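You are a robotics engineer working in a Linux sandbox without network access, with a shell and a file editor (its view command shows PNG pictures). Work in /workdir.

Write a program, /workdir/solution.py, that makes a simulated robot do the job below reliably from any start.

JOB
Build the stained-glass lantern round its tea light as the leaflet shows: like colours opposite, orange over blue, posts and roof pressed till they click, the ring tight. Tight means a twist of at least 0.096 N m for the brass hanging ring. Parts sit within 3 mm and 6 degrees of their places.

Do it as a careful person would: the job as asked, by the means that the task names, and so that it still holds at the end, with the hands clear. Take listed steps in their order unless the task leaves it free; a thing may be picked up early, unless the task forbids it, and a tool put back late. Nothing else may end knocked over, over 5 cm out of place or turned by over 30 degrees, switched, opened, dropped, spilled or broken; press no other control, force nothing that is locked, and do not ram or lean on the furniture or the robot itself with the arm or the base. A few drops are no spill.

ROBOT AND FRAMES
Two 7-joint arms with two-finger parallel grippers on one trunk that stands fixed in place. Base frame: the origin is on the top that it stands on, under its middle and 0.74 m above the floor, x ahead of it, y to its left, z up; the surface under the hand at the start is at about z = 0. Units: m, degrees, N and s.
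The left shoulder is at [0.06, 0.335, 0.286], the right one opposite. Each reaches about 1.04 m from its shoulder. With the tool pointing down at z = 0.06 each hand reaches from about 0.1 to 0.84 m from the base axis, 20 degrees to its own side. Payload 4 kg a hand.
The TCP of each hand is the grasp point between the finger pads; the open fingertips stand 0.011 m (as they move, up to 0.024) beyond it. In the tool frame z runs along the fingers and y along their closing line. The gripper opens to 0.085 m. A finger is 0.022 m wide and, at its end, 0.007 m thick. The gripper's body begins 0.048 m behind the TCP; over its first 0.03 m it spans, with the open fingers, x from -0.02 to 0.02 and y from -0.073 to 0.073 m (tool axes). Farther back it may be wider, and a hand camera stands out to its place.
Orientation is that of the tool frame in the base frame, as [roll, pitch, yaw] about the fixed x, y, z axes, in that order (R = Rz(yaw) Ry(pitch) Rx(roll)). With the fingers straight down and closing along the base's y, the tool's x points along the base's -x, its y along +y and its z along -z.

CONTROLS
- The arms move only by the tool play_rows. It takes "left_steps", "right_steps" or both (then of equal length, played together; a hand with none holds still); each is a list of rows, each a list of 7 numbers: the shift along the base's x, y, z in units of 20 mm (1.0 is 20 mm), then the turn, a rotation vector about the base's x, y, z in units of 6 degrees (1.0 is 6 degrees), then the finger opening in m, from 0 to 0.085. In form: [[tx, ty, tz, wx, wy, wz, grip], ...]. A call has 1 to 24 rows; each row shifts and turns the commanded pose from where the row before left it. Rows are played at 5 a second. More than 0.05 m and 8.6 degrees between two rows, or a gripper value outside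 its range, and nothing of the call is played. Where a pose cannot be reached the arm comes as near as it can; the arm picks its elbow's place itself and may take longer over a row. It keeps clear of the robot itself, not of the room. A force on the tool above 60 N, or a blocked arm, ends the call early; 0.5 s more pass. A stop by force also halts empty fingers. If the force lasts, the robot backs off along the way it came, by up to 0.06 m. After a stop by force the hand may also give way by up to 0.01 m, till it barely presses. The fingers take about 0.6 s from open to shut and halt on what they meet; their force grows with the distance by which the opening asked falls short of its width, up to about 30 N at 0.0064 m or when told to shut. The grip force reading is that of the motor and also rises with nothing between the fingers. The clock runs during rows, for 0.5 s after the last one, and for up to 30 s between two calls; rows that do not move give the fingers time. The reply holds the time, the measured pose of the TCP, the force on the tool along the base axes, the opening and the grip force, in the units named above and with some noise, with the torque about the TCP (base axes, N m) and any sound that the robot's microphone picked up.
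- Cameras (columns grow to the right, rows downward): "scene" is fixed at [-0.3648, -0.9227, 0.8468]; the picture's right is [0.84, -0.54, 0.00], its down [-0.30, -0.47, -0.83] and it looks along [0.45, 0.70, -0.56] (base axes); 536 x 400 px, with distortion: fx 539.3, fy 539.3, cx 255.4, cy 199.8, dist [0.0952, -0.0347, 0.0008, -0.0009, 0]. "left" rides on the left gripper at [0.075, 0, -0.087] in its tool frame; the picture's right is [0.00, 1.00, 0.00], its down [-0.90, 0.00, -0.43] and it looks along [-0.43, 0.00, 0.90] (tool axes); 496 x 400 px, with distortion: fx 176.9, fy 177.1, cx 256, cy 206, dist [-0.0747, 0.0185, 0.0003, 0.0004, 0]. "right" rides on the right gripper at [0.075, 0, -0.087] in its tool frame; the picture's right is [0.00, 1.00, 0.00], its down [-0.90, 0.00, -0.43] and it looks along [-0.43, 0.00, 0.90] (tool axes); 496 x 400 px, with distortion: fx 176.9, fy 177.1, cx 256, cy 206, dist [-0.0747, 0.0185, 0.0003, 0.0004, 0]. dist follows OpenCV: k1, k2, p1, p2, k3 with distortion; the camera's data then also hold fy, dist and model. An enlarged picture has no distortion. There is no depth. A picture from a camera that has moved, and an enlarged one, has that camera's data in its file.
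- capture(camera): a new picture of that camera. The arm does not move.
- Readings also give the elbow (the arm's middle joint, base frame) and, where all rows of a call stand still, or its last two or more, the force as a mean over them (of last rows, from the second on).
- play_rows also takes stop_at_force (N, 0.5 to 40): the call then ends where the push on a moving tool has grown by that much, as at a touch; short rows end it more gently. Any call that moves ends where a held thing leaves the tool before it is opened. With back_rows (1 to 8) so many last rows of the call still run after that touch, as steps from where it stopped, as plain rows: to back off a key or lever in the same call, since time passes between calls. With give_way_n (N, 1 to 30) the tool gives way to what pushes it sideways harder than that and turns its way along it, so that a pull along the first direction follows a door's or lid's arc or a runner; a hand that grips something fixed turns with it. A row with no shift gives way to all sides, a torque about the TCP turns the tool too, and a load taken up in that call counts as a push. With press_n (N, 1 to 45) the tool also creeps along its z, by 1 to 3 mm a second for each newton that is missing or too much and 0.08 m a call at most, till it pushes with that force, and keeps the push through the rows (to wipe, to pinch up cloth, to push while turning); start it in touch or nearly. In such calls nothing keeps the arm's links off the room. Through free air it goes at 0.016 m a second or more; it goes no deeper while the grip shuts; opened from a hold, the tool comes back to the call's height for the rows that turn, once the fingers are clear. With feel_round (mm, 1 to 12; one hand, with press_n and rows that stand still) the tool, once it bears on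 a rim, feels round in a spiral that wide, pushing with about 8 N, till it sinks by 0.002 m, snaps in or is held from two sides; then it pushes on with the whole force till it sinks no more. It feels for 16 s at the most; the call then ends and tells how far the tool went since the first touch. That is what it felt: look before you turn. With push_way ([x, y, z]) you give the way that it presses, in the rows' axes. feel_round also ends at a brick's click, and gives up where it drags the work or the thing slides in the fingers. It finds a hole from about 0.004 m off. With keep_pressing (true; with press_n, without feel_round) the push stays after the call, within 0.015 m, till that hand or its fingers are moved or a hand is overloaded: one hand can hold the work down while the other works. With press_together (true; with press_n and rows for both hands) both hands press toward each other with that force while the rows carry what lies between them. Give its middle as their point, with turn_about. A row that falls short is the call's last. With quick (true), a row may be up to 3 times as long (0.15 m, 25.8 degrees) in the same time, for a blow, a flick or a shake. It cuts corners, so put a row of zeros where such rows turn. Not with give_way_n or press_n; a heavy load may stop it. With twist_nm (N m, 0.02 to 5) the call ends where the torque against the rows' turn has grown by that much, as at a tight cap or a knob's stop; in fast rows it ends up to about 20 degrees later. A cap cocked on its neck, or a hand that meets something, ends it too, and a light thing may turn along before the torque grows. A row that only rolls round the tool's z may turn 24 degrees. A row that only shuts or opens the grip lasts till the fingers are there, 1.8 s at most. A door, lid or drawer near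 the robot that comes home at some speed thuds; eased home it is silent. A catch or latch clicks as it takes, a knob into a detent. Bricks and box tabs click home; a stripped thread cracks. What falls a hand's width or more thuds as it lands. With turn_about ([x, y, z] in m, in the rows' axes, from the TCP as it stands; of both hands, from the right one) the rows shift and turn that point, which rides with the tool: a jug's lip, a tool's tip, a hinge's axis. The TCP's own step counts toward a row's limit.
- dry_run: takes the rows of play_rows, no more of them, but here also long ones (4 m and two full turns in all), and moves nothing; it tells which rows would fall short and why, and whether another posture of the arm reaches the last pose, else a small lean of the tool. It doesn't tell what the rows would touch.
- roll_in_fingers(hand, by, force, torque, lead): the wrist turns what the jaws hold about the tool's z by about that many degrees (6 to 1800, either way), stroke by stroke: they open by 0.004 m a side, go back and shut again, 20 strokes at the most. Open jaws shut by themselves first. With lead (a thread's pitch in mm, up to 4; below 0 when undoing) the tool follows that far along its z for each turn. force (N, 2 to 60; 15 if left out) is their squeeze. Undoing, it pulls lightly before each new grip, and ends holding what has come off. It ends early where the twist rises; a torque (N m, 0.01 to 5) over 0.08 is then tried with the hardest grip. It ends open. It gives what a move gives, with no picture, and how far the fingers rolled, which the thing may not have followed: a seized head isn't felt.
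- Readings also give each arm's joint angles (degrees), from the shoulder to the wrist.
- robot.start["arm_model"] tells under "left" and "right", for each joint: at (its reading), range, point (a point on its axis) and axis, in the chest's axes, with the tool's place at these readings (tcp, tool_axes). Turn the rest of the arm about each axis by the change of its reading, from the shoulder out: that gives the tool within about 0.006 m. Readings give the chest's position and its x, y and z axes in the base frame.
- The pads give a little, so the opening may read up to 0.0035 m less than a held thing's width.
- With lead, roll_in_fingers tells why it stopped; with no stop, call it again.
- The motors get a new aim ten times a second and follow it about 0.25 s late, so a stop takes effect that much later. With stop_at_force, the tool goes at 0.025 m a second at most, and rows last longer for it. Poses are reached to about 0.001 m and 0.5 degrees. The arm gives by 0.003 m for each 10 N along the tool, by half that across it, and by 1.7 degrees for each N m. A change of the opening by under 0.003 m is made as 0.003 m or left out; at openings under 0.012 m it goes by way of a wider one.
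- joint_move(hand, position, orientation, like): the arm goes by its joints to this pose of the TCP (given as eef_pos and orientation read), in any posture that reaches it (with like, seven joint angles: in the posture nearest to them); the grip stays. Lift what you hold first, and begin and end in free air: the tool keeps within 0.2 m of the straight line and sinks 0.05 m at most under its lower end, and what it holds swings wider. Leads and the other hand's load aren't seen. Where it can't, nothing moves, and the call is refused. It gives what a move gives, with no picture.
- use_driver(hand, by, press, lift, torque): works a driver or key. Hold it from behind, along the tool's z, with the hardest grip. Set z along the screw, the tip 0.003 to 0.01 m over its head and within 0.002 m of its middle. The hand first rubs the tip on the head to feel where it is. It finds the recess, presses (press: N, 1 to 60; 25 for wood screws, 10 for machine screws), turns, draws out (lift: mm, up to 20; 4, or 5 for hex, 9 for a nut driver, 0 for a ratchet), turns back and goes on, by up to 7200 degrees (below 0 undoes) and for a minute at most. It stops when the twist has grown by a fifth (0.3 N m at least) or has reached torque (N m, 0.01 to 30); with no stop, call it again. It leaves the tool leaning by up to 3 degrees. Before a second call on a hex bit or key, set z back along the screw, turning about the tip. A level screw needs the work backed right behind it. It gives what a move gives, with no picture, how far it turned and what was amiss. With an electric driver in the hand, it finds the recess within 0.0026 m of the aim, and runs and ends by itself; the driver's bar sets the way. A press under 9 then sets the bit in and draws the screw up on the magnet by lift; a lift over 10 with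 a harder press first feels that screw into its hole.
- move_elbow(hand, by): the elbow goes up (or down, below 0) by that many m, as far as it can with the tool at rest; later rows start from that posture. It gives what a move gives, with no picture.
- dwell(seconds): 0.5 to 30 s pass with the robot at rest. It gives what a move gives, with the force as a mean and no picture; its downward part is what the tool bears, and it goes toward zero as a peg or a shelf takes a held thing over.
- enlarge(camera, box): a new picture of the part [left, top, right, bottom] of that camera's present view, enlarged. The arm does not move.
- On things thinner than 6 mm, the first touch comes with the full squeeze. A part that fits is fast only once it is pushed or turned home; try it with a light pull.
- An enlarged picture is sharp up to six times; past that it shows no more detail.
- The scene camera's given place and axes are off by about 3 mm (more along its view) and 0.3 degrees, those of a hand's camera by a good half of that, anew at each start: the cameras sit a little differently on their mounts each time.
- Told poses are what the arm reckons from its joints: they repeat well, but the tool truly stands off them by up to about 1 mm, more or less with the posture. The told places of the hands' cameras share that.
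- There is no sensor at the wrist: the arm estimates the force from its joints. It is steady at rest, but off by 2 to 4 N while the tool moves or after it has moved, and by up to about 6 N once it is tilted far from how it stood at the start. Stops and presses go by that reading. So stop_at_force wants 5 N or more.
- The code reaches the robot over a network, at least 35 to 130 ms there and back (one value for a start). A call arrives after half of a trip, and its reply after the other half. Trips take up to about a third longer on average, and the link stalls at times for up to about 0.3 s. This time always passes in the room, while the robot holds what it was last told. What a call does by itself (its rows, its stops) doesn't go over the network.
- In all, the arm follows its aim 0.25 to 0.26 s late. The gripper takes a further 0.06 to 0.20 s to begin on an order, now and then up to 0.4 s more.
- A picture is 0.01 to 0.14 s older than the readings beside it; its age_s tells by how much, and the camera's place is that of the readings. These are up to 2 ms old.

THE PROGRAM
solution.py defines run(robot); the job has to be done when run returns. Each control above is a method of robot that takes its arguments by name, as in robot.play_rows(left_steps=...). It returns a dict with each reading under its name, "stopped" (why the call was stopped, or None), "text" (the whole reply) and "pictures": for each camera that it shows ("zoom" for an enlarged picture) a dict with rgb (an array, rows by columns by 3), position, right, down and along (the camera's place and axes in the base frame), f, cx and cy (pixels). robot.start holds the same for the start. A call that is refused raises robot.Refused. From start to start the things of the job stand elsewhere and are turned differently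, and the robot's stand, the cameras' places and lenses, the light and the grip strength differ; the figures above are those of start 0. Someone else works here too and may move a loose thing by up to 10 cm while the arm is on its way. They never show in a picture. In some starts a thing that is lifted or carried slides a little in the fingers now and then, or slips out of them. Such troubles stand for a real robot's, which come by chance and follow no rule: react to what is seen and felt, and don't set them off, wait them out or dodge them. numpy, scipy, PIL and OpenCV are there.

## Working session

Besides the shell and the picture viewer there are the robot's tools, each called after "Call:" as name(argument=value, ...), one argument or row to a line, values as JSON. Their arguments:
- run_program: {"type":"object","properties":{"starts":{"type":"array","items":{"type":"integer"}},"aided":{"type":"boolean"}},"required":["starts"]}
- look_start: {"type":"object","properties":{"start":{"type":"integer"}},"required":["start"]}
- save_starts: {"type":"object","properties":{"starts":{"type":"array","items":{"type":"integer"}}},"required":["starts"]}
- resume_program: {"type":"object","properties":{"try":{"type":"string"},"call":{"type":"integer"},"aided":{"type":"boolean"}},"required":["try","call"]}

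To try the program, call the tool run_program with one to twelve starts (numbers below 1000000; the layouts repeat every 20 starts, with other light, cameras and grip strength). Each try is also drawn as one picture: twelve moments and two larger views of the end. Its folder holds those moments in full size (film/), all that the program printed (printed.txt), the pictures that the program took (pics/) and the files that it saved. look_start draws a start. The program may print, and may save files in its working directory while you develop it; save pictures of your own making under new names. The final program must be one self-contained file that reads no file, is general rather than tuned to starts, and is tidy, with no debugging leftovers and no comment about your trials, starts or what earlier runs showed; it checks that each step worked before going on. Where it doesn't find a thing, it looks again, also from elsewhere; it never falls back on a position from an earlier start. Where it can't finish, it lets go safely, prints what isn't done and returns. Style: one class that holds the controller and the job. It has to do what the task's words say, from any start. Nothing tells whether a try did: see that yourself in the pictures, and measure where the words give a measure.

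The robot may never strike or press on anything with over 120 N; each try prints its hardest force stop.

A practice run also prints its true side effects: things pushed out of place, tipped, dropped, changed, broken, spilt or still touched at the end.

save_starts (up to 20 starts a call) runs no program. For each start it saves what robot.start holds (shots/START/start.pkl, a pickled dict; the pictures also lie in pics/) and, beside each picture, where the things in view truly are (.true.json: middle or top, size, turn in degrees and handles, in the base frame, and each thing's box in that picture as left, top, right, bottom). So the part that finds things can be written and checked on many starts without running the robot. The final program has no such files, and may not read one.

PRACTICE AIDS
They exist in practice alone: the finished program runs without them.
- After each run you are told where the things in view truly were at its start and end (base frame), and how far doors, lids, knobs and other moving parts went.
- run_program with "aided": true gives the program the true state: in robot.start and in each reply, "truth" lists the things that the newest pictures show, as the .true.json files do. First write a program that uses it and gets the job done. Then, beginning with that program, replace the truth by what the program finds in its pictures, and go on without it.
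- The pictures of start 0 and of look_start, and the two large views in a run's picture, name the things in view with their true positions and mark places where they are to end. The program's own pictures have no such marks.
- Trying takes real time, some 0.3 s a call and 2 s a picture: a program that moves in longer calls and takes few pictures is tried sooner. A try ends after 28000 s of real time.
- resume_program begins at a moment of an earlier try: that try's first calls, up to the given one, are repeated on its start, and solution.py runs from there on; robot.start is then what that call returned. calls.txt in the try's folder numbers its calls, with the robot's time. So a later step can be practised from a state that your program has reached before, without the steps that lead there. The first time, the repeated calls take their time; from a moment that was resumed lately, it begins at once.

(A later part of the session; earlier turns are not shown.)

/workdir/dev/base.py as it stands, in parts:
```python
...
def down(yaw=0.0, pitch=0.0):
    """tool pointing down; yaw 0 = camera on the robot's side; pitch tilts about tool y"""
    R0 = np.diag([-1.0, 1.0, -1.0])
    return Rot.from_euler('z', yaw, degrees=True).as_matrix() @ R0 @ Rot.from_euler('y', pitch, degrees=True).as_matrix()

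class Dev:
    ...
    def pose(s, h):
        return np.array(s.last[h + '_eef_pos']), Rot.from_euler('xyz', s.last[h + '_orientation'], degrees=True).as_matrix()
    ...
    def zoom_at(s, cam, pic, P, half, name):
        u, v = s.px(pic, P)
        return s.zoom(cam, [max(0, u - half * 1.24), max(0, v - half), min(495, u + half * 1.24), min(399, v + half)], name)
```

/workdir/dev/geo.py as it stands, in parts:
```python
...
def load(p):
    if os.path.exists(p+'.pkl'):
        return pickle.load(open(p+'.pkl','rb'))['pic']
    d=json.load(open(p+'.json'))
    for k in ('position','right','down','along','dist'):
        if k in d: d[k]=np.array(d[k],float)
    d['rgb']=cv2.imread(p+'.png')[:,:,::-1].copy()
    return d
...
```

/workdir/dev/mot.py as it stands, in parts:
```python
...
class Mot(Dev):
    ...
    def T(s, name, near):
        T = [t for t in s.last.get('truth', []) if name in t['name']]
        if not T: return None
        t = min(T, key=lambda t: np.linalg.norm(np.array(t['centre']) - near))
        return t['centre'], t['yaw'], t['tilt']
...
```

View /tmp/a.png

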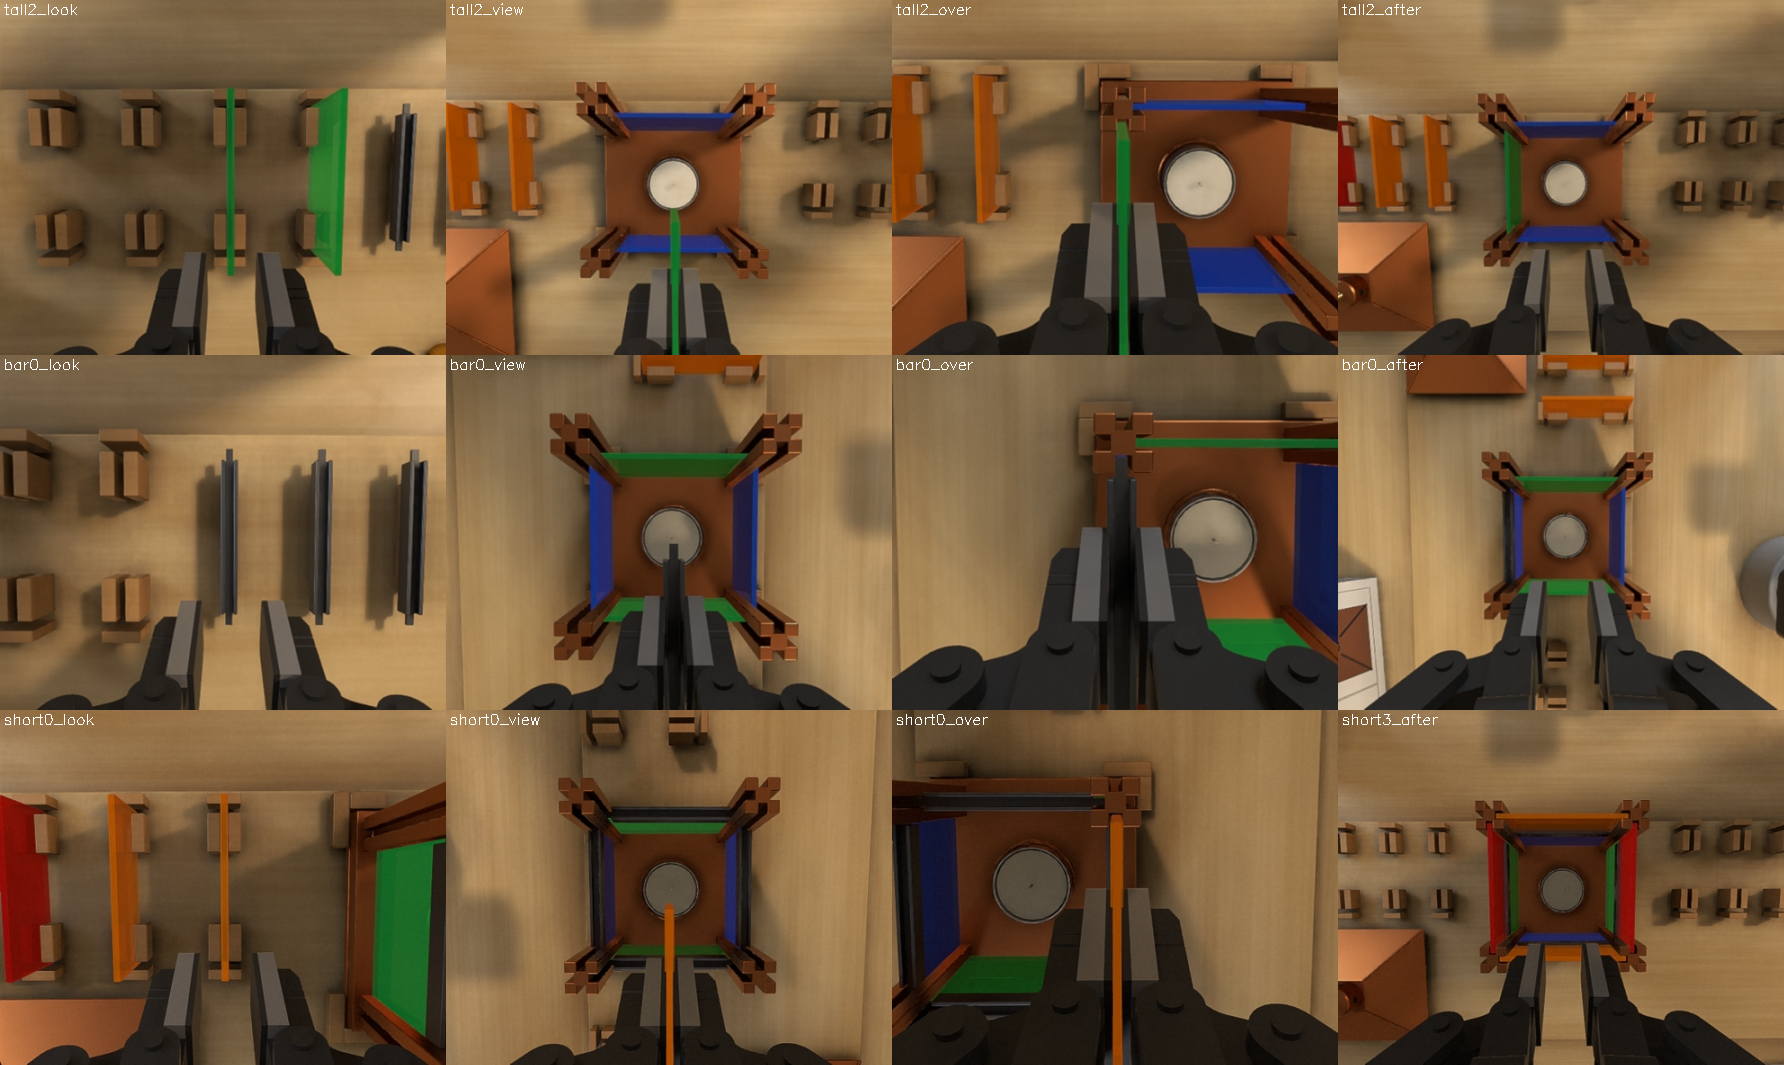

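View /tmp/b.png

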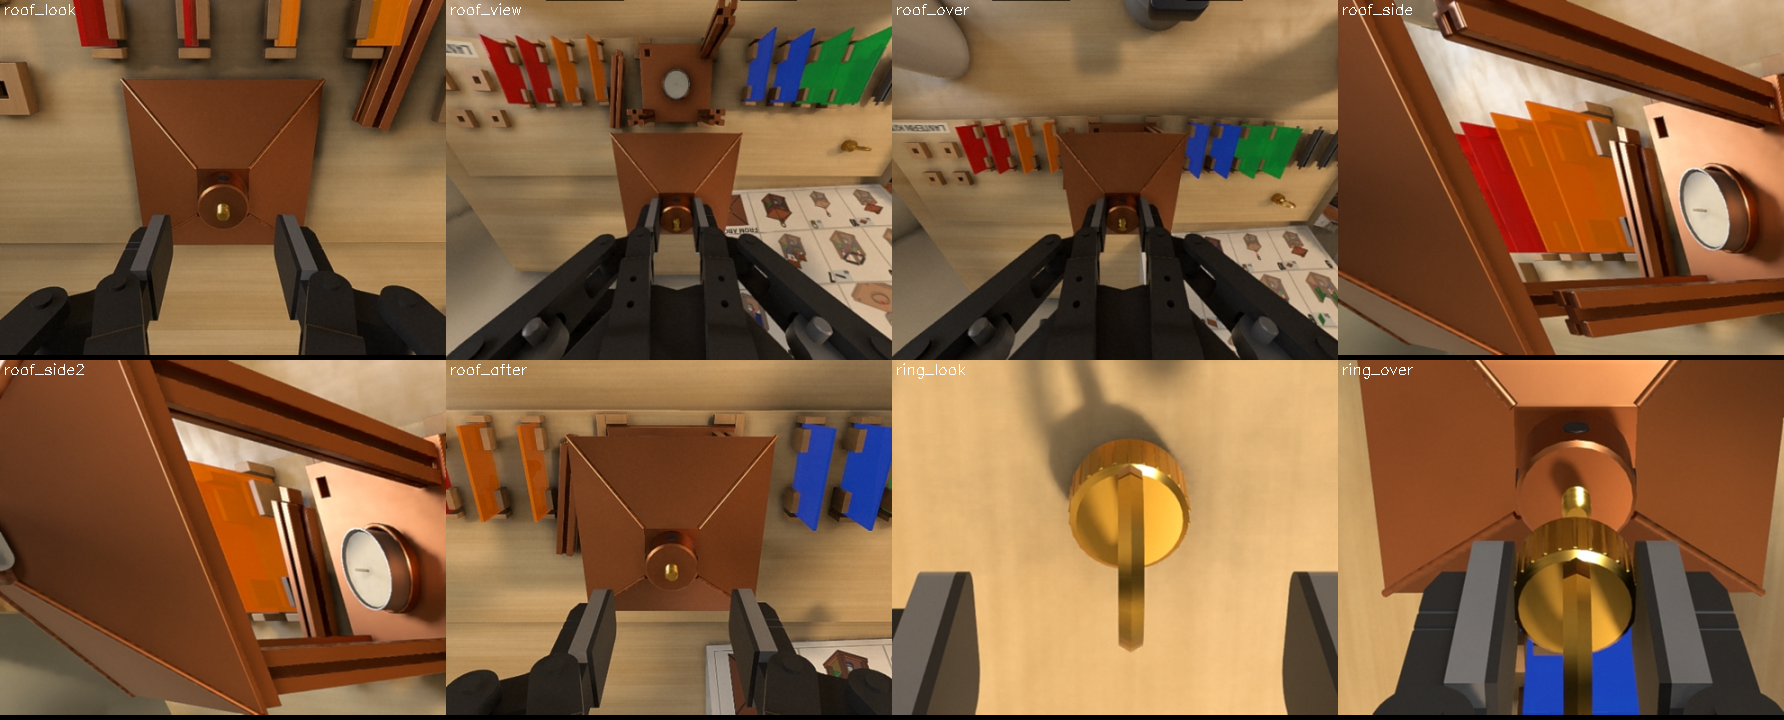

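```bash
cd /workdir; cut -c1-260 runs/007_start0/printed.txt | sed -n '1,400p' | grep -v "^   z " | awk '{ if (length($0)>0) print }' | sed -e 's/ stop None//' | cut -c1-230 | sed -n '40,200p'
```

```text
   shut t 181.2 right [0.2189, -0.4253, 0.1228] [-179.8, -17.6, 179.8] F [2.3, 2.5, 0.4] T [-0.47, 0.17, 0.03] op 0.0161 29.9 q [-73.1, 39.2, -75.8, 133.0, 40.9, 64.4, 147.2]
   grasp err [-0.5 -0.3 -0. ]
    ([0.272, -0.092, 0.077], -90.0, 0)
   fine 0 [-0.1 -0.1  0.6]
   entry 0 0 -3.6 [0.9, 1.6, 1.7]
   stopped stopped in row 2 (right hand): the force on the tool changed by as much as was asked; the commanded pose now lies on the row's line, as far along as the tool got
   down t 198.9 right [0.1907, -0.0922, 0.1279] [180.0, -18.0, -180.0] F [1.2, 1.7, 3.4] T [-0.2, -0.09, 0.13] op 0.0161 29.4 q [3.1, 35.2, -61.0, 123.0, 19.3, 49.2, 104.5] stop stopped in row 2 (right hand): the force on the tool
   heard snap
    ([0.189, -0.008, 0.077], -90.0, 0)
== tall0
   shut t 223.9 left [0.2078, 0.065, 0.083] [-179.8, -18.0, -180.0] F [-0.3, 0.8, -0.8] T [0.09, 0.08, -0.02] op 0.0029 24.7 q [18.1, 36.8, -40.9, 120.5, 12.6, 41.4, 114.7]
   grasp err [-0.6  0.   0.2]
    ([0.273, -0.05, 0.169], 90.0, 0)
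   fine 3 [ 0.3 -0.   0.3]
   entry 0 0 -3.0 [-0.7, -0.5, -0.3]
   down t 252.3 left [0.2728, -0.0554, 0.0969] [-179.8, -18.1, -90.1] F [-2.4, 1.2, 7.7] T [0.33, -0.17, 0.02] op 0.0029 24.7 q [35.7, 30.1, -24.2, 120.3, 6.4, 16.8, 28.8]
    ([0.273, -0.05, 0.059], 90.0, 0)
== tall1
   shut t 269.7 left [0.2087, 0.1102, 0.0829] [-179.8, -17.7, 179.8] F [0.7, 0.2, -0.3] T [-0.12, 0.05, 0.01] op 0.0029 24.9 q [9.1, 35.8, -45.4, 126.2, 17.0, 39.9, 114.8]
   grasp err [0.3 0.2 0.1]
    ([0.189, -0.05, 0.169], 90.0, 0)
   fine 1 [ 0.   0.3 -0.1]
   entry 0 0 -2.8 [0.0, 0.7, 1.3]
   stopped stopped in row 2 (left hand): the force on the tool changed by as much as was asked; the commanded pose now lies on the row's line, as far along as the tool got
   down t 293.7 left [0.1887, -0.054, 0.0969] [-179.6, -17.8, -90.1] F [-0.9, 1.3, 1.7] T [0.17, -0.04, -0.04] op 0.0029 24.7 q [49.4, 26.0, -21.8, 127.9, 15.3, 11.5, 7.7] stop stopped in row 2 (left hand): the force on the tool c
    ([0.189, -0.05, 0.059], 90.0, 0)
== tall2
   shut t 311.2 left [0.2083, 0.1547, 0.0823] [179.8, -17.9, 179.9] F [-1.7, 0.1, -0.4] T [0.12, -0.42, -0.23] op 0.0029 24.6 q [-1.2, 36.4, -51.1, 130.7, 23.1, 40.3, 113.5]
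   grasp err [-0.1 -0.3 -0.5]
    ([0.231, -0.092, 0.17], 0.0, 0)
   fine 1 [-0.1  0.   0.9]
   heard pop
   entry 0 0 -2.8 [-0.7, -0.2, -1.3]
   stopped stopped in row 2 (left hand): the force on the tool changed by as much as was asked; the commanded pose now lies on the row's line, as far along as the tool got
   down t 334.9 left [0.2263, -0.0923, 0.0961] [-179.9, -17.9, -180.0] F [-0.4, 1.7, 2.3] T [-0.1, -0.36, 0.13] op 0.0029 25.0 q [30.3, 50.5, -48.6, 92.8, 22.3, 57.9, 98.2] stop stopped in row 2 (left hand): the force on the tool 
    ([0.231, -0.092, 0.059], 0.0, 0)
== tall3
   shut t 351.8 left [0.2081, 0.1999, 0.0832] [179.9, -18.1, -179.7] F [-0.1, 1.7, -0.7] T [-0.22, 0.02, 0.18] op 0.0029 25.3 q [-10.7, 35.0, -52.7, 134.9, 24.9, 40.0, 118.2]
   grasp err [-0.3 -0.1  0.4]
    ([0.231, -0.008, 0.169], 0.0, 0)
   fine 1 [-0.  -0.1  0.1]
   heard pop
   entry 0 0 -3.4 [-1.0, 0.4, -0.4]
   stopped stopped in row 2 (left hand): the force on the tool changed by as much as was asked; the commanded pose now lies on the row's line, as far along as the tool got
   down t 375.4 left [0.2261, -0.0085, 0.0972] [-179.9, -17.9, 179.9] F [-0.6, 0.7, 1.4] T [-0.04, -0.07, 0.06] op 0.0029 25.0 q [19.6, 45.2, -51.2, 106.8, 22.5, 52.1, 101.1] stop stopped in row 2 (left hand): the force on the too
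    ([0.231, -0.008, 0.059], 0.0, 0)
== bar0
   shut t 392.8 left [0.2104, 0.2449, 0.0451] [-180.0, -22.0, 180.0] F [0.7, -0.1, 0.4] T [-0.04, -0.04, -0.19] op 0.0073 29.6 q [-16.7, 43.6, -48.0, 136.5, 35.0, 38.1, 119.4]
   grasp err [ 0.4 -0.1 -0.2]
    ([0.273, -0.05, 0.141], 90.0, 1)
   fine 3 [-0.3 -0.4 -0.1]
   entry 0 0 -2.9 [-1.8, 0.4, 0.2]
   stopped stopped in row 11 (left hand): the force on the tool changed by as much as was asked; the commanded pose now lies on the row's line, as far along as the tool got
   down t 417.7 left [0.2734, -0.0528, 0.107] [179.9, -22.0, -89.6] F [-0.7, 1.2, 1.6] T [0.14, -0.12, 0.03] op 0.0073 29.7 q [31.6, 28.5, -26.2, 123.2, -3.6, 12.8, 40.0] stop stopped in row 11 (left hand): the force on the tool c
    ([0.273, -0.049, 0.09], 90.0, 0)
== bar1
   shut t 434.9 left [0.2099, 0.2853, 0.0455] [-180.0, -22.0, -179.7] F [-0.1, 1.0, 1.0] T [0.01, -0.06, 0.04] op 0.0073 30.0 q [-21.1, 40.3, -41.8, 138.4, 32.6, 36.5, 130.6]
   grasp err [-0.1  0.3  0.2]
    ([0.189, -0.05, 0.141], 90.0, 0)
   fine 2 [-0.2 -0.  -0.2]
   entry 0 0 -2.9 [-1.3, 0.0, 1.4]
   down t 457.6 left [0.1888, -0.0533, 0.1073] [-179.9, -22.1, -90.2] F [-1.8, 0.5, 4.2] T [0.0, -0.26, 0.01] op 0.0073 29.8 q [47.2, 23.9, -21.5, 131.2, -4.2, 6.2, 28.8]
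    ([0.189, -0.05, 0.09], 90.0, 0)
== bar2
   shut t 475.0 left [0.2099, 0.325, 0.0449] [179.9, -22.0, -179.7] F [-1.1, 0.9, -1.2] T [-0.21, -0.24, 0.06] op 0.0073 30.0 q [-27.8, 39.3, -39.2, 139.1, 34.7, 37.2, 137.6]
   grasp err [-0.1  0.  -0.4]
    ([0.232, -0.092, 0.142], 0.0, 0)
   fine 2 [-0.   0.3 -0.4]
   entry 0 0 -1.3 [0.1, 0.6, 1.6]
   fine 1 [-0.2  0.2  0.7]
   entry 0.6 0 -1.5 [0.4, 0.1, 4.1]
   fine 3 [-0.   0.5  0.8]
   entry -0.6 0 -3.5 [0.3, -0.2, 0.6]
   down t 518.5 left [0.2273, -0.0927, 0.1065] [-179.7, -21.8, 179.8] F [-0.1, 1.7, 3.3] T [-0.16, 0.11, -0.07] op 0.0073 30.0 q [30.2, 50.0, -45.7, 90.3, 15.3, 60.4, 105.1]
    ([0.231, -0.092, 0.09], 0.0, 0)
== bar3
   shut t 536.5 left [0.2098, 0.3647, 0.0456] [179.8, -22.3, -179.9] F [-1.3, 0.8, 0.1] T [-0.01, -0.24, 0.01] op 0.0073 29.9 q [-36.0, 39.3, -39.1, 138.5, 38.1, 39.9, 143.0]
   grasp err [-0.2 -0.3  0.3]
    ([0.232, -0.008, 0.142], 0.0, 1)
   fine 0 [-0.2 -0.2 -0.5]
   entry 0 0 -2.8 [-0.7, 1.2, 0.2]
   down t 554.2 left [0.2276, -0.0085, 0.107] [-179.9, -21.9, 179.6] F [-0.3, 0.2, 5.6] T [0.03, -0.24, -0.07] op 0.0073 30.1 q [18.3, 46.0, -50.7, 103.9, 17.7, 55.8, 106.7]
    ([0.231, -0.008, 0.09], 0.0, 0)
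== short0
   shut t 575.4 right [0.209, -0.1652, 0.0627] [179.7, -19.7, -179.7] F [0.6, 1.0, 1.3] T [-0.05, 0.04, 0.15] op 0.0029 25.1 q [-3.8, 41.6, -51.7, 131.7, 29.1, 38.9, 110.7]
   grasp err [-0.2 -0.2  0.1]
    ([0.273, -0.05, 0.16], -90.0, 0)
   fine 1 [0.1 0.  0.8]
   entry 0 0 -3.1 [1.9, 0.7, 2.0]
   down t 595.9 right [0.2732, -0.0457, 0.1386] [-180.0, -19.8, 90.0] F [0.9, 2.0, 6.3] T [-0.56, 0.34, 0.34] op 0.0029 24.7 q [3.0, 21.2, -46.0, 131.0, 3.6, 19.7, 41.7]
    ([0.273, -0.05, 0.111], -90.0, 0)
== short1
   shut t 613.5 right [0.2094, -0.21, 0.063] [-179.8, -20.3, 179.9] F [2.1, 2.2, -0.3] T [-0.41, 0.27, 0.15] op 0.0029 24.9 q [-10.3, 39.4, -49.2, 134.9, 28.3, 38.5, 118.5]
   grasp err [0.2 0.  0.4]
    ([0.189, -0.051, 0.159], -90.0, 0)
   fine 3 [ 0.2 -0.1 -0. ]
   entry 0 0 -2.9 [1.6, -1.8, -0.4]
   heard pop, pop
   stopped stopped in row 11 (right hand): the force on the tool changed by as much as was asked; the commanded pose now lies on the row's line, as far along as the tool got
   down t 638.6 right [0.1894, -0.0465, 0.1388] [-179.7, -20.0, 89.7] F [1.6, -1.4, 2.4] T [0.08, 0.34, 0.33] op 0.0029 24.8 q [10.1, 14.6, -50.5, 140.1, 2.9, 13.4, 29.0] stop stopped in row 11 (right hand): the force on the tool 
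   heard snap, snap
    ([0.189, -0.05, 0.111], -90.0, 0)
== short2
   shut t 657.3 right [0.2096, -0.2555, 0.0624] [179.8, -20.3, -179.9] F [0.9, 2.7, 0.8] T [-0.28, 0.13, 0.35] op 0.0029 25.4 q [-20.3, 39.1, -50.1, 137.8, 32.1, 39.0, 123.3]
   grasp err [ 0.4 -0.5 -0.2]
    ([0.231, -0.008, 0.159], 0.0, 0)
   fine 1 [-0.  0.  0.]
   entry 0 0 -3.4 [0.3, 0.8, 1.7]
   down t 676.6 right [0.2273, -0.008, 0.138] [-179.8, -20.1, 179.7] F [3.7, 1.5, 5.8] T [-0.16, 0.49, 0.24] op 0.0029 24.6 q [14.5, 41.7, -54.9, 105.5, 17.6, 58.6, 105.0]
    ([0.231, -0.008, 0.111], 0.0, 0)
== short3
   shut t 693.2 right [0.2094, -0.2996, 0.0622] [180.0, -19.8, 179.8] F [0.2, 1.0, -0.8] T [-0.3, -0.05, 0.16] op 0.0029 25.1 q [-29.4, 37.9, -49.6, 139.8, 35.4, 39.8, 128.9]
   grasp err [ 0.2  0.4 -0.4]
    ([0.231, -0.092, 0.159], 0.0, 0)
   fine 3 [0.1 0.3 0.6]
   entry 0 0 -4.0 [1.9, 0.4, 3.4]
   down t 717.6 right [0.2273, -0.0916, 0.138] [179.9, -19.8, -179.9] F [0.5, 0.7, 8.8] T [-0.09, 0.18, 0.18] op 0.0029 25.3 q [0.9, 36.4, -58.2, 116.8, 17.0, 55.2, 112.3]
    ([0.231, -0.092, 0.111], 0.0, 0)
```

```bash
cd /workdir; python3 - <<'E'
import pickle, numpy as np
from scipy.spatial.transform import Rotation as Rot
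np.set_printoptions(precision=5,suppress=True,linewidth=200)
for s in range(0,20,2):
    d=pickle.load(open(f'shots/{s}/start.pkl','rb'))
    for h in ('left','right'):
        p=d['pictures'][h]; R=Rot.from_euler('xyz',d[h+'_orientation'],degrees=True).as_matrix()
        print(s,h,R.T@(p['position']-np.array(d[h+'_eef_pos'])),R.T@p['along'],p['f'],p.get('fy'),p['cx'],p['cy'],p['dist'], d[h+'_eef_pos'])
print({k:v for k,v in p.items() if k!='rgb'})
d=pickle.load(open('runs/007_start0/tall0_view.pkl','rb'));print({k:v for k,v in d['pic'].items() if k!='rgb'})
E
```

```text
0 left [ 0.0752  -0.00023 -0.0869 ] [-0.4322   0.00005  0.9018 ] 176.9 177.1 256.0 206.0 [-0.0747  0.0185  0.0003  0.0004  0.    ] [0.4383, 0.1389, 0.2651]
0 right [ 0.07485  0.00037 -0.08733] [-0.43143 -0.00024  0.90215] 176.9 177.1 256.0 206.0 [-0.0747  0.0185  0.0003  0.0004  0.    ] [0.4904, -0.235, 0.2803]
2 left [ 0.0753  0.0001 -0.087 ] [-0.4292  0.0003  0.9032] 176.9 177.1 256.0 206.0 [-0.0747  0.0185  0.0003  0.0004  0.    ] [0.4336, 0.1534, 0.3084]
2 right [ 0.07465 -0.0005  -0.08713] [-0.42852  0.001    0.90355] 176.9 177.1 256.0 206.0 [-0.0747  0.0185  0.0003  0.0004  0.    ] [0.4517, -0.3022, 0.3138]
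4 left [ 0.0751 -0.0003 -0.0873] [-0.4306 -0.0003  0.9026] 176.9 177.1 256.0 206.0 [-0.0747  0.0185  0.0003  0.0004  0.    ] [0.4329, 0.1546, 0.3104]
4 right [ 0.07445  0.0003  -0.08703] [-0.42942  0.0004   0.90305] 176.9 177.1 256.0 206.0 [-0.0747  0.0185  0.0003  0.0004  0.    ] [0.462, -0.2864, 0.331]
6 left [ 0.0746  -0.00075 -0.087  ] [-0.4291  -0.00088  0.9033 ] 176.9 177.1 256.0 206.0 [-0.0747  0.0185  0.0003  0.0004  0.    ] [0.4484, 0.1021, 0.2594]
6 right [ 0.07505  0.00039 -0.08713] [-0.42973 -0.00097  0.90295] 176.9 177.1 256.0 206.0 [-0.0747  0.0185  0.0003  0.0004  0.    ] [0.4731, -0.2689, 0.3149]
8 left [ 0.0747  0.0004 -0.0871] [-0.4307 -0.0002  0.9025] 176.9 177.1 256.0 206.0 [-0.0747  0.0185  0.0003  0.0004  0.    ] [0.4457, 0.1119, 0.3236]
8 right [ 0.0756  0.0003 -0.087 ] [-0.431   0.0004  0.9024] 176.9 177.1 256.0 206.0 [-0.0747  0.0185  0.0003  0.0004  0.    ] [0.4766, -0.2615, 0.3422]
10 left [ 0.0749   0.00017 -0.0871 ] [-0.4306   0.00135  0.9025 ] 176.9 177.1 256.0 206.0 [-0.0747  0.0185  0.0003  0.0004  0.    ] [0.3662, 0.0859, 0.343]
10 right [ 0.0754   0.00002 -0.087  ] [-0.4301   0.00027  0.9028 ] 176.9 177.1 256.0 206.0 [-0.0747  0.0185  0.0003  0.0004  0.    ] [0.4662, -0.2793, 0.2778]
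12 left [ 0.0747  0.0004 -0.0871] [-0.4311 -0.0003  0.9024] 176.9 177.1 256.0 206.0 [-0.0747  0.0185  0.0003  0.0004  0.    ] [0.3653, 0.089, 0.3577]
12 right [ 0.0753  0.0003 -0.087 ] [-0.4306  0.0006  0.9025] 176.9 177.1 256.0 206.0 [-0.0747  0.0185  0.0003  0.0004  0.    ] [0.4597, -0.2895, 0.3525]
14 left [ 0.0745 -0.0002 -0.0872] [-0.4301 -0.0003  0.9029] 176.9 177.1 256.0 206.0 [-0.0747  0.0185  0.0003  0.0004  0.    ] [0.3641, 0.0938, 0.3558]
14 right [ 0.07499  0.00046 -0.08736] [-0.42994 -0.00036  0.90281] 176.9 177.1 256.0 206.0 [-0.0747  0.0185  0.0003  0.0004  0.    ] [0.4187, -0.189, 0.3593]
16 left [ 0.07545 -0.00009 -0.08717] [-0.43037 -0.00142  0.90265] 176.9 177.1 256.0 206.0 [-0.0747  0.0185  0.0003  0.0004  0.    ] [0.4363, 0.1438, 0.2561]
16 right [ 0.0749 -0.0006 -0.0873] [-0.4296 -0.      0.903 ] 176.9 177.1 256.0 206.0 [-0.0747  0.0185  0.0003  0.0004  0.    ] [0.4505, -0.3037, 0.3327]
18 left [ 0.0747  0.0003 -0.0871] [-0.4313 -0.0014  0.9022] 176.9 177.1 256.0 206.0 [-0.0747  0.0185  0.0003  0.0004  0.    ] [0.3606, 0.1073, 0.3581]
18 right [ 0.07575 -0.00027 -0.08733] [-0.43122 -0.00106  0.90225] 176.9 177.1 256.0 206.0 [-0.0747  0.0185  0.0003  0.0004  0.    ] [0.4494, -0.3057, 0.3064]
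{'position': array([ 0.3735, -0.3061,  0.3936]), 'right': array([0.0008, 1.    , 0.    ]), 'down': array([ 0.9015, -0.0007,  0.4328]), 'along': array([ 0.4328, -0.0003, -0.9015]), 'f': 176.9, 'cx': 256.0, 'cy': 206.0, 'fy': 177.1, 'dist': array([-0.0747,  0.0185,  0.0003,  0.0004,  0.    ]), 'model': 'radial', 'age_s': 0.044}
{'position': array([ 0.232 , -0.0501,  0.3275]), 'right': array([-1.    ,  0.0037,  0.0032]), 'down': array([0.0041, 0.9921, 0.1253]), 'along': array([-0.0028,  0.1253, -0.9921]), 'f': 418.8, 'cx': 250.8, 'cy': 255.2, 'age_s': 0.035}
```

```bash
cd /workdir; cat > dev/e8.py <<'E'
CAM = np.array([0.075, 0, -0.087])
def both(d, goals):
    rows = {}
    for h, (p, R, g) in goals.items():
        p0, R0 = d.aim[h]
        dp = np.array(p) - p0; w = np.degrees(Rot.from_matrix(R @ R0.T).as_rotvec())
        n = int(max(1, np.ceil(np.linalg.norm(dp) / 0.045), np.ceil(np.linalg.norm(w) / 8.4)))
        rows[h] = [[float(v) for v in list(dp / n / 0.02) + list(w / n / 6) + [g]]] * n
        d.aim[h] = (np.array(p, float), R); d.grip[h] = g
    n = max(4, max(len(r) for r in rows.values()) + 1)
    d.last = d.r.play_rows(**{h + '_steps': r + [[0] * 6 + [d.grip[h]]] * (n - len(r)) for h, r in rows.items()})
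    print(d.last['t'], d.last['stopped'], {h: np.round((d.pose(h)[0] - d.aim[h][0]) * 1000, 1) for h in rows})
def eye(c, yaw, pitch, g):
    R = down(yaw, pitch)
    return np.array(c) - R @ CAM, R, g
def zoom(d, h, P, half, name):
    p, R = d.pose(h)
    pic = {'position': p + R @ CAM, 'right': R[:, 1], 'down': R @ [-0.9018, 0, -0.4322], 'along': R @ [-0.4322, 0, 0.9018], 'f': 176.9, 'cx': 256, 'cy': 206, 'dist': [-0.0747, 0.0185]}
    d.zoom_at(h, pic, P, half, name)
def tips(d, h, half, name):
    p, R = d.pose(h)
    zoom(d, h, p + R @ [0.011, 0, 0.012], half, name)
def run(robot):
    d = Mot(robot)
    both(d, {h: (np.r_[d.aim[h][0][:2], max(0.3, d.aim[h][0][2])], d.aim[h][1], 0.03) for h in ('left', 'right')})
    both(d, {'left': eye([0.33, 0.22, 0.40], 0, 25, 0.03), 'right': eye([0.33, -0.22, 0.40], 0, 25, 0.03)})
    for h in ('left', 'right'):
        d.zoom(h, [106, 60, 406, 301], 'sv_' + h)
        tips(d, h, 36, 'tips_' + h)
    both(d, {'left': eye([0.32, 0.2, 0.2], 0, 0, 0.055), 'right': eye([0.273, -0.365, 0.29], 0, 18, 0.032)})
    zoom(d, 'left', [0.32, 0.2, 0.03], 70, 'tea'); zoom(d, 'right', [0.273, -0.365, 0.129], 70, 'post')
    both(d, {'left': eye([0.32, 0.28, 0.2], 0, 0, 0.045), 'right': eye([0.217, -0.425, 0.29], 0, 18, 0.032)})
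    zoom(d, 'left', [0.32, 0.28, 0.03], 50, 'ring'); zoom(d, 'right', [0.217, -0.425, 0.129], 45, 'post2')
    both(d, {'left': eye([0.213, 0.11, 0.24], 0, 18, 0.016), 'right': eye([0.324, -0.24, 0.28], 0, 0, 0.045)})
    zoom(d, 'left', [0.213, 0.11, 0.075], 65, 'blue'); zoom(d, 'right', [0.324, -0.24, 0.03], 70, 'roof')
    both(d, {'left': eye([0.213, 0.285, 0.2], 0, 22, 0.018), 'right': eye([0.213, -0.21, 0.22], 0, 20, 0.016)})
    zoom(d, 'left', [0.213, 0.285, 0.03], 65, 'bar'); zoom(d, 'right', [0.213, -0.21, 0.055], 65, 'orange')
    both(d, {'left': eye([0.213, 0.2, 0.24], 0, 18, 0.016), 'right': eye([0.231, -0.05, 0.26], 0, 18, 0.016)})
    zoom(d, 'left', [0.213, 0.2, 0.075], 65, 'green'); zoom(d, 'right', [0.231, -0.05, 0.029], 60, 'base')
E
cat dev/base.py dev/mot.py dev/e8.py > solution.py
```

```text
(no output)
```

Call:
run_program(
  starts=[101,102,103,104,105,106],
  aided=true,
)

```text
start 101: the program ran to its end; ended at 13 s after 21 calls; force stops 0; side effects: none; picture: runs/010_start101/film.png
truly, at the start (base frame, m): white tea light middle [0.32, 0.2, 0.023], turned -90.0 degrees; tall blue pane middle [0.213, 0.065, 0.045], turned 0.0 degrees; grey glazing bar middle [0.213, 0.245, 0.028], turned 0.0 degrees; short orange pane middle [0.213, -0.165, 0.035], turned 0.0 degrees; tall blue pane middle [0.213, 0.11, 0.045], turned 0.0 degrees; grey glazing bar middle [0.213, 0.285, 0.028], turned 0.0 degrees; short orange pane middle [0.213, -0.21, 0.035], turned 0.0 degrees; tall green pane middle [0.213, 0.155, 0.045], turned 0.0 degrees; grey glazing bar middle [0.213, 0.325, 0.028], turned 0.0 degrees; short red pane middle [0.213, -0.255, 0.035], turned 0.0 degrees; tall green pane middle [0.213, 0.2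, 0.045], turned 0.0 degrees; grey glazing bar middle [0.213, 0.365, 0.028], turned 0.0 degrees; short red pane middle [0.213, -0.3, 0.035], turned 0.0 degrees; grooved lantern post middle [0.273, -0.365, 0.073], turned -90.0 degrees; grooved lantern post middle [0.273, -0.425, 0.073], turned -90.0 degrees; grooved lantern post middle [0.217, -0.365, 0.073], turned -90.0 degrees
truly, at the end (base frame, m): white tea light middle [0.32, 0.2, 0.023], turned -90.0 degrees; tall blue pane middle [0.213, 0.065, 0.045], turned 0.0 degrees; grey glazing bar middle [0.213, 0.245, 0.028], turned 0.0 degrees; short orange pane middle [0.213, -0.165, 0.035], turned 0.0 degrees; tall blue pane middle [0.213, 0.11, 0.045], turned 0.0 degrees; grey glazing bar middle [0.213, 0.285, 0.028], turned 0.0 degrees; short orange pane middle [0.213, -0.21, 0.035], turned 0.0 degrees; tall green pane middle [0.213, 0.155, 0.045], turned 0.0 degrees; grey glazing bar middle [0.213, 0.325, 0.028], turned 0.0 degrees; short red pane middle [0.213, -0.255, 0.035], turned 0.0 degrees; tall green pane middle [0.213, 0.2, 0.045], turned 0.0 degrees; grey glazing bar middle [0.213, 0.365, 0.028], turned 0.0 degrees; short red pane middle [0.213, -0.3, 0.035], turned 0.0 degrees; grooved lantern post middle [0.273, -0.365, 0.073], turned -90.0 degrees; grooved lantern post middle [0.273, -0.425, 0.073], turned -90.0 degrees; grooved lantern post middle [0.217, -0.365, 0.073], turned -90.0 degrees
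2.2 None {'left': array([ 0.2,  0.3, -0.1]), 'right': array([ 0.1, -0.3,  0. ])}
3.5 None {'left': array([-0.4, -0.2,  0.2]), 'right': array([-0.1,  0. ,  0.4])}
5.6 None {'left': array([-0.2,  0.3,  0.1]), 'right': array([-0.2, -0.3, -0.5])}
7.1 None {'left': array([0.2, 0.4, 0.1]), 'right': array([-0.5,  0.3, -0.4])}
9.4 None {'left': array([0.3, 0.2, 0.2]), 'right': array([-0.6,  0.5,  0.1])}
11.3 None {'left': array([-0. ,  0.3,  0.3]), 'right': array([-0.9, -0.1,  0.2])}
13.0 None {'left': array([-0.2,  0.4,  0.4]), 'right': array([-0.6, -0.1,  0.3])}

start 102: the program ran to its end; ended at 12 s after 21 calls; force stops 0; side effects: none; picture: runs/010_start102/film.png
truly, at the start (base frame, m): white tea light middle [0.32, 0.2, 0.023], turned -90.0 degrees; tall blue pane middle [0.213, 0.065, 0.045], turned 0.0 degrees; grey glazing bar middle [0.213, 0.245, 0.028], turned 0.0 degrees; short orange pane middle [0.213, -0.165, 0.035], turned 0.0 degrees; tall blue pane middle [0.213, 0.11, 0.045], turned 0.0 degrees; grey glazing bar middle [0.213, 0.285, 0.028], turned 0.0 degrees; short orange pane middle [0.213, -0.21, 0.035], turned 0.0 degrees; tall green pane middle [0.213, 0.155, 0.045], turned 0.0 degrees; grey glazing bar middle [0.213, 0.325, 0.028], turned 0.0 degrees; short red pane middle [0.213, -0.255, 0.035], turned 0.0 degrees; tall green pane middle [0.213, 0.2, 0.045], turned 0.0 degrees; grey glazing bar middle [0.213, 0.365, 0.028], turned 0.0 degrees; short red pane middle [0.213, -0.3, 0.035], turned 0.0 degrees; grooved lantern post middle [0.273, -0.365, 0.073], turned -90.0 degrees; grooved lantern post middle [0.273, -0.425, 0.073], turned -90.0 degrees; grooved lantern post middle [0.217, -0.365, 0.073], turned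 -90.0 degrees
truly, at the end (base frame, m): white tea light middle [0.32, 0.2, 0.023], turned -90.0 degrees; tall blue pane middle [0.213, 0.065, 0.045], turned 0.0 degrees; grey glazing bar middle [0.213, 0.245, 0.028], turned 0.0 degrees; short orange pane middle [0.213, -0.165, 0.035], turned 0.0 degrees; tall blue pane middle [0.213, 0.11, 0.045], turned 0.0 degrees; grey glazing bar middle [0.213, 0.285, 0.028], turned 0.0 degrees; short orange pane middle [0.213, -0.21, 0.035], turned 0.0 degrees; tall green pane middle [0.213, 0.155, 0.045], turned 0.0 degrees; grey glazing bar middle [0.213, 0.325, 0.028], turned 0.0 degrees; short red pane middle [0.213, -0.255, 0.035], turned 0.0 degrees; tall green pane middle [0.213, 0.2, 0.045], turned 0.0 degrees; grey glazing bar middle [0.213, 0.365, 0.028], turned 0.0 degrees; short red pane middle [0.213, -0.3, 0.035], turned 0.0 degrees; grooved lantern post middle [0.273, -0.365, 0.073], turned -90.0 degrees; grooved lantern post middle [0.273, -0.425, 0.073], turned -90.0 degrees; grooved lantern post middle [0.217, -0.365, 0.073], turned -90.0 degrees
1.4 None {'left': array([-0.4, -0.4,  0. ]), 'right': array([ 0.2, -0.1, -0.2])}
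2.7 None {'left': array([-0.3,  0. ,  0. ]), 'right': array([0.2, 0.7, 0.2])}
4.7 None {'left': array([-0.1, -0.4,  0.1]), 'right': array([-1.1,  0.2,  0. ])}
6.2 None {'left': array([ 0.1, -0.3, -0.2]), 'right': array([-0.3,  0.9,  0. ])}
8.2 None {'left': array([ 0.2, -0.2, -0.4]), 'right': array([-0.1,  0. ,  0.3])}
10.2 None {'left': array([-0.1, -0.2, -0.1]), 'right': array([-0.6, -0.1, -0.2])}
11.9 None {'left': array([-0.4, -0.4,  0. ]), 'right': array([-0.8,  0.7,  0.2])}

start 103: the program ran to its end; ended at 14 s after 21 calls; force stops 0; side effects: none; picture: runs/010_start103/film.png
truly, at the start (base frame, m): white tea light middle [0.32, 0.2, 0.023], turned -90.0 degrees; tall blue pane middle [0.213, 0.065, 0.045], turned 0.0 degrees; grey glazing bar middle [0.213, 0.245, 0.028], turned 0.0 degrees; short orange pane middle [0.213, -0.165, 0.035], turned 0.0 degrees; tall blue pane middle [0.213, 0.11, 0.045], turned 0.0 degrees; grey glazing bar middle [0.213, 0.285, 0.028], turned 0.0 degrees; short orange pane middle [0.213, -0.21, 0.035], turned 0.0 degrees; tall green pane middle [0.213, 0.155, 0.045], turned 0.0 degrees; grey glazing bar middle [0.213, 0.325, 0.028], turned 0.0 degrees; short red pane middle [0.213, -0.255, 0.035], turned 0.0 degrees; tall green pane middle [0.213, 0.2, 0.045], turned 0.0 degrees; grey glazing bar middle [0.213, 0.365, 0.028], turned 0.0 degrees; short red pane middle [0.213, -0.3, 0.035], turned 0.0 degrees; grooved lantern post middle [0.273, -0.365, 0.073], turned -90.0 degrees; grooved lantern post middle [0.273, -0.425, 0.073], turned -90.0 degrees; grooved lantern post middle [0.217, -0.365, 0.073], turned -90.0 degrees
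truly, at the end (base frame, m): white tea light middle [0.32, 0.2, 0.023], turned -90.0 degrees; tall blue pane middle [0.213, 0.065, 0.045], turned 0.0 degrees; grey glazing bar middle [0.213, 0.245, 0.028], turned 0.0 degrees; short orange pane middle [0.213, -0.165, 0.035], turned 0.0 degrees; tall blue pane middle [0.213, 0.11, 0.045], turned 0.0 degrees; grey glazing bar middle [0.213, 0.285, 0.028], turned 0.0 degrees; short orange pane middle [0.213, -0.21, 0.035], turned 0.0 degrees; tall green pane middle [0.213, 0.155, 0.045], turned 0.0 degrees; grey glazing bar middle [0.213, 0.325, 0.028], turned 0.0 degrees; short red pane middle [0.213, -0.255, 0.035], turned 0.0 degrees; tall green pane middle [0.213, 0.2, 0.045], turned 0.0 degrees; grey glazing bar middle [0.213, 0.365, 0.028], turned 0.0 degrees; short red pane middle [0.213, -0.3, 0.035], turned 0.0 degrees; grooved lantern post middle [0.273, -0.365, 0.073], turned -90.0 degrees; grooved lantern post middle [0.273, -0.425, 0.073], turned -90.0 degrees; grooved lantern post middle [0.217, -0.365, 0.073], turned -90.0 degrees
1.8 None {'left': array([-0.1, -0.1, -0.2]), 'right': array([-0.3, -0.1,  0. ])}
3.4 None {'left': array([-0.5,  0.4,  0. ]), 'right': array([ 0.2, -0.4,  0.2])}
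5.6 None {'left': array([0.1, 0.3, 0.1]), 'right': array([-0.5, -0.1, -0.2])}
7.2 None {'left': array([-0.4, -0.1,  0.1]), 'right': array([-0.4, -0.2, -0.4])}
9.5 None {'left': array([-0.5,  0.2, -0.3]), 'right': array([-0.6,  0. , -0.1])}
11.5 None {'left': array([-0. ,  0.2, -0.3]), 'right': array([-0.7,  0. , -0.1])}
13.3 None {'left': array([-0.2, -0.5,  0.1]), 'right': array([-0.4, -0.2, -0.2])}

start 104: the program ran to its end; ended at 13 s after 21 calls; force stops 0; side effects: none; picture: runs/010_start104/film.png
truly, at the start (base frame, m): white tea light middle [0.32, 0.2, 0.023], turned -90.0 degrees; tall blue pane middle [0.213, 0.065, 0.045], turned 0.0 degrees; grey glazing bar middle [0.213, 0.245, 0.028], turned 0.0 degrees; short orange pane middle [0.213, -0.165, 0.035], turned 0.0 degrees; tall blue pane middle [0.213, 0.11, 0.045], turned 0.0 degrees; grey glazing bar middle [0.213, 0.285, 0.028], turned 0.0 degrees; short orange pane middle [0.213, -0.21, 0.035], turned 0.0 degrees; tall green pane middle [0.213, 0.155, 0.045], turned 0.0 degrees; grey glazing bar middle [0.213, 0.325, 0.028], turned 0.0 degrees; short red pane middle [0.213, -0.255, 0.035], turned 0.0 degrees; tall green pane middle [0.213, 0.2, 0.045], turned 0.0 degrees; grey glazing bar middle [0.213, 0.365, 0.028], turned 0.0 degrees; short red pane middle [0.213, -0.3, 0.035], turned 0.0 degrees; grooved lantern post middle [0.273, -0.365, 0.073], turned -90.0 degrees; grooved lantern post middle [0.273, -0.425, 0.073], turned -90.0 degrees; grooved lantern post middle [0.217, -0.365, 0.073], turned -90.0 degrees
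truly, at the end (base frame, m): white tea light middle [0.32, 0.2, 0.023], turned -90.0 degrees; tall blue pane middle [0.213, 0.065, 0.045], turned 0.0 degrees; grey glazing bar middle [0.213, 0.245, 0.028], turned 0.0 degrees; short orange pane middle [0.213, -0.165, 0.035], turned 0.0 degrees; tall blue pane middle [0.213, 0.11, 0.045], turned 0.0 degrees; grey glazing bar middle [0.213, 0.285, 0.028], turned 0.0 degrees; short orange pane middle [0.213, -0.21, 0.035], turned 0.0 degrees; tall green pane middle [0.213, 0.155, 0.045], turned 0.0 degrees; grey glazing bar middle [0.213, 0.325, 0.028], turned 0.0 degrees; short red pane middle [0.213, -0.255, 0.035], turned 0.0 degrees; tall green pane middle [0.213, 0.2, 0.045], turned 0.0 degrees; grey glazing bar middle [0.213, 0.365, 0.028], turned 0.0 degrees; short red pane middle [0.213, -0.3, 0.035], turned 0.0 degrees; grooved lantern post middle [0.273, -0.365, 0.073], turned -90.0 degrees; grooved lantern post middle [0.273, -0.425, 0.073], turned -90.0 degrees; grooved lantern post middle [0.217, -0.365, 0.073], turned -90.0 degrees
1.4 None {'left': array([ 0. , -0.2,  0.8]), 'right': array([ 0. , -0.1,  0.2])}
2.9 None {'left': array([-0.3, -0.4,  0.4]), 'right': array([-0.3, -0.3,  0.3])}
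5.0 None {'left': array([ 0.5, -0.2, -0.2]), 'right': array([-0.9, -0.3,  0.1])}
6.6 None {'left': array([ 0.1, -0.2, -0.3]), 'right': array([-0.4, -0.1,  0.1])}
8.7 None {'left': array([-0.3, -0.2,  0.1]), 'right': array([-0.6,  0.1, -0.4])}
10.8 None {'left': array([ 0.2,  0.5, -0.3]), 'right': array([-0.7, -0.3, -0.2])}
12.6 None {'left': array([-0. ,  0.1, -0.5]), 'right': array([-0.6,  0. , -0.2])}

start 105: the program ran to its end; ended at 14 s after 21 calls; force stops 0; side effects: none; picture: runs/010_start105/film.png
truly, at the start (base frame, m): white tea light middle [0.32, 0.2, 0.023], turned -90.0 degrees; tall blue pane middle [0.213, 0.065, 0.045], turned 0.0 degrees; grey glazing bar middle [0.213, 0.245, 0.028], turned 0.0 degrees; short orange pane middle [0.213, -0.165, 0.035], turned 0.0 degrees; tall blue pane middle [0.213, 0.11, 0.045], turned 0.0 degrees; grey glazing bar middle [0.213, 0.285, 0.028], turned 0.0 degrees; short orange pane middle [0.213, -0.21, 0.035], turned 0.0 degrees; tall green pane middle [0.213, 0.155, 0.045], turned 0.0 degrees; grey glazing bar middle [0.213, 0.325, 0.028], turned 0.0 degrees; short red pane middle [0.213, -0.255, 0.035], turned 0.0 degrees; tall green pane middle [0.213, 0.2, 0.045], turned 0.0 degrees; grey glazing bar middle [0.213, 0.365, 0.028], turned 0.0 degrees; short red pane middle [0.213, -0.3, 0.035], turned 0.0 degrees; grooved lantern post middle [0.273, -0.365, 0.073], turned -90.0 degrees; grooved lantern post middle [0.273, -0.425, 0.073], turned -90.0 degrees; grooved lantern post middle [0.217, -0.365, 0.073], turned -90.0 degrees
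truly, at the end (base frame, m): white tea light middle [0.32, 0.2, 0.023], turned -90.0 degrees; tall blue pane middle [0.213, 0.065, 0.045], turned 0.0 degrees; grey glazing bar middle [0.213, 0.245, 0.028], turned 0.0 degrees; short orange pane middle [0.213, -0.165, 0.035], turned 0.0 degrees; tall blue pane middle [0.213, 0.11, 0.045], turned 0.0 degrees; grey glazing bar middle [0.213, 0.285, 0.028], turned 0.0 degrees; short orange pane middle [0.213, -0.21, 0.035], turned 0.0 degrees; tall green pane middle [0.213, 0.155, 0.045], turned 0.0 degrees; grey glazing bar middle [0.213, 0.325, 0.028], turned 0.0 degrees; short red pane middle [0.213, -0.255, 0.035], turned 0.0 degrees; tall green pane middle [0.213, 0.2, 0.045], turned 0.0 degrees; grey glazing bar middle [0.213, 0.365, 0.028], turned 0.0 degrees; short red pane middle [0.213, -0.3, 0.035], turned 0.0 degrees; grooved lantern post middle [0.273, -0.365, 0.073], turned -90.0 degrees; grooved lantern post middle [0.273, -0.425, 0.073], turned -90.0 degrees; grooved lantern post middle [0.217, -0.365, 0.073], turned -90.0 degrees
1.4 None {'left': array([-0.2,  0. , -0.2]), 'right': array([-0.1,  0.2,  0.1])}
3.0 None {'left': array([-0. ,  0.4,  0.3]), 'right': array([-0.7,  0. ,  0.3])}
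5.6 None {'left': array([-0.6,  0.1,  0.5]), 'right': array([-1. , -0.5, -0.4])}
7.3 None {'left': array([-0.3,  0.1,  0.1]), 'right': array([-0.4,  0. ,  0.1])}
9.8 None {'left': array([0.1, 0.3, 0. ]), 'right': array([-0.2, -0.3,  0.1])}
11.9 None {'left': array([-0. ,  0.4, -0.2]), 'right': array([-0.5, -0.1,  0.1])}
13.8 None {'left': array([-0.6, -0.3,  0.1]), 'right': array([-0.5, -0.1,  0.1])}

start 106: the program ran to its end; ended at 15 s after 21 calls; force stops 0; side effects: none; picture: runs/010_start106/film.png
truly, at the start (base frame, m): white tea light middle [0.32, 0.2, 0.023], turned -90.0 degrees; tall blue pane middle [0.213, 0.065, 0.045], turned 0.0 degrees; grey glazing bar middle [0.213, 0.245, 0.028], turned 0.0 degrees; short orange pane middle [0.213, -0.165, 0.035], turned 0.0 degrees; tall blue pane middle [0.213, 0.11, 0.045], turned 0.0 degrees; grey glazing bar middle [0.213, 0.285, 0.028], turned 0.0 degrees; short orange pane middle [0.213, -0.21, 0.035], turned 0.0 degrees; tall green pane middle [0.213, 0.155, 0.045], turned 0.0 degrees; grey glazing bar middle [0.213, 0.325, 0.028], turned 0.0 degrees; short red pane middle [0.213, -0.255, 0.035], turned 0.0 degrees; tall green pane middle [0.213, 0.2, 0.045], turned 0.0 degrees; grey glazing bar middle [0.213, 0.365, 0.028], turned 0.0 degrees; short red pane middle [0.213, -0.3, 0.035], turned 0.0 degrees; grooved lantern post middle [0.273, -0.365, 0.073], turned -90.0 degrees; grooved lantern post middle [0.273, -0.425, 0.073], turned -90.0 degrees; grooved lantern post middle [0.217, -0.365, 0.073], turned -90.0 degrees
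truly, at the end (base frame, m): white tea light middle [0.32, 0.2, 0.023], turned -90.0 degrees; tall blue pane middle [0.213, 0.065, 0.045], turned 0.0 degrees; grey glazing bar middle [0.213, 0.245, 0.028], turned 0.0 degrees; short orange pane middle [0.213, -0.165, 0.035], turned 0.0 degrees; tall blue pane middle [0.213, 0.11, 0.045], turned 0.0 degrees; grey glazing bar middle [0.213, 0.285, 0.028], turned 0.0 degrees; short orange pane middle [0.213, -0.21, 0.035], turned 0.0 degrees; tall green pane middle [0.213, 0.155, 0.045], turned 0.0 degrees; grey glazing bar middle [0.213, 0.325, 0.028], turned 0.0 degrees; short red pane middle [0.213, -0.255, 0.035], turned 0.0 degrees; tall green pane middle [0.213, 0.2, 0.045], turned 0.0 degrees; grey glazing bar middle [0.213, 0.365, 0.028], turned 0.0 degrees; short red pane middle [0.213, -0.3, 0.035], turned 0.0 degrees; grooved lantern post middle [0.273, -0.365, 0.073], turned -90.0 degrees; grooved lantern post middle [0.273, -0.425, 0.073], turned -90.0 degrees; grooved lantern post middle [0.217, -0.365, 0.073], turned -90.0 degrees
2.2 None {'left': array([0. , 0.1, 0. ]), 'right': array([ 0. , -0.2,  0. ])}
3.6 None {'left': array([-0. , -0.2,  0.1]), 'right': array([ 0.4,  0.3, -0.4])}
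6.0 None {'left': array([0.2, 0.2, 0.1]), 'right': array([-0.9, -0.6, -0.5])}
7.7 None {'left': array([ 0. ,  0.7, -0.1]), 'right': array([-0.5,  0.2, -0.3])}
10.1 None {'left': array([ 0.1,  0.5, -0.4]), 'right': array([-0.2,  0.1,  0.2])}
12.3 None {'left': array([-0.4,  0.2,  0.1]), 'right': array([-0.4, -0.1,  0.4])}
14.3 None {'left': array([ 0.7,  0.4, -0.1]), 'right': array([-0.5,  0.2, -0.7])}
```

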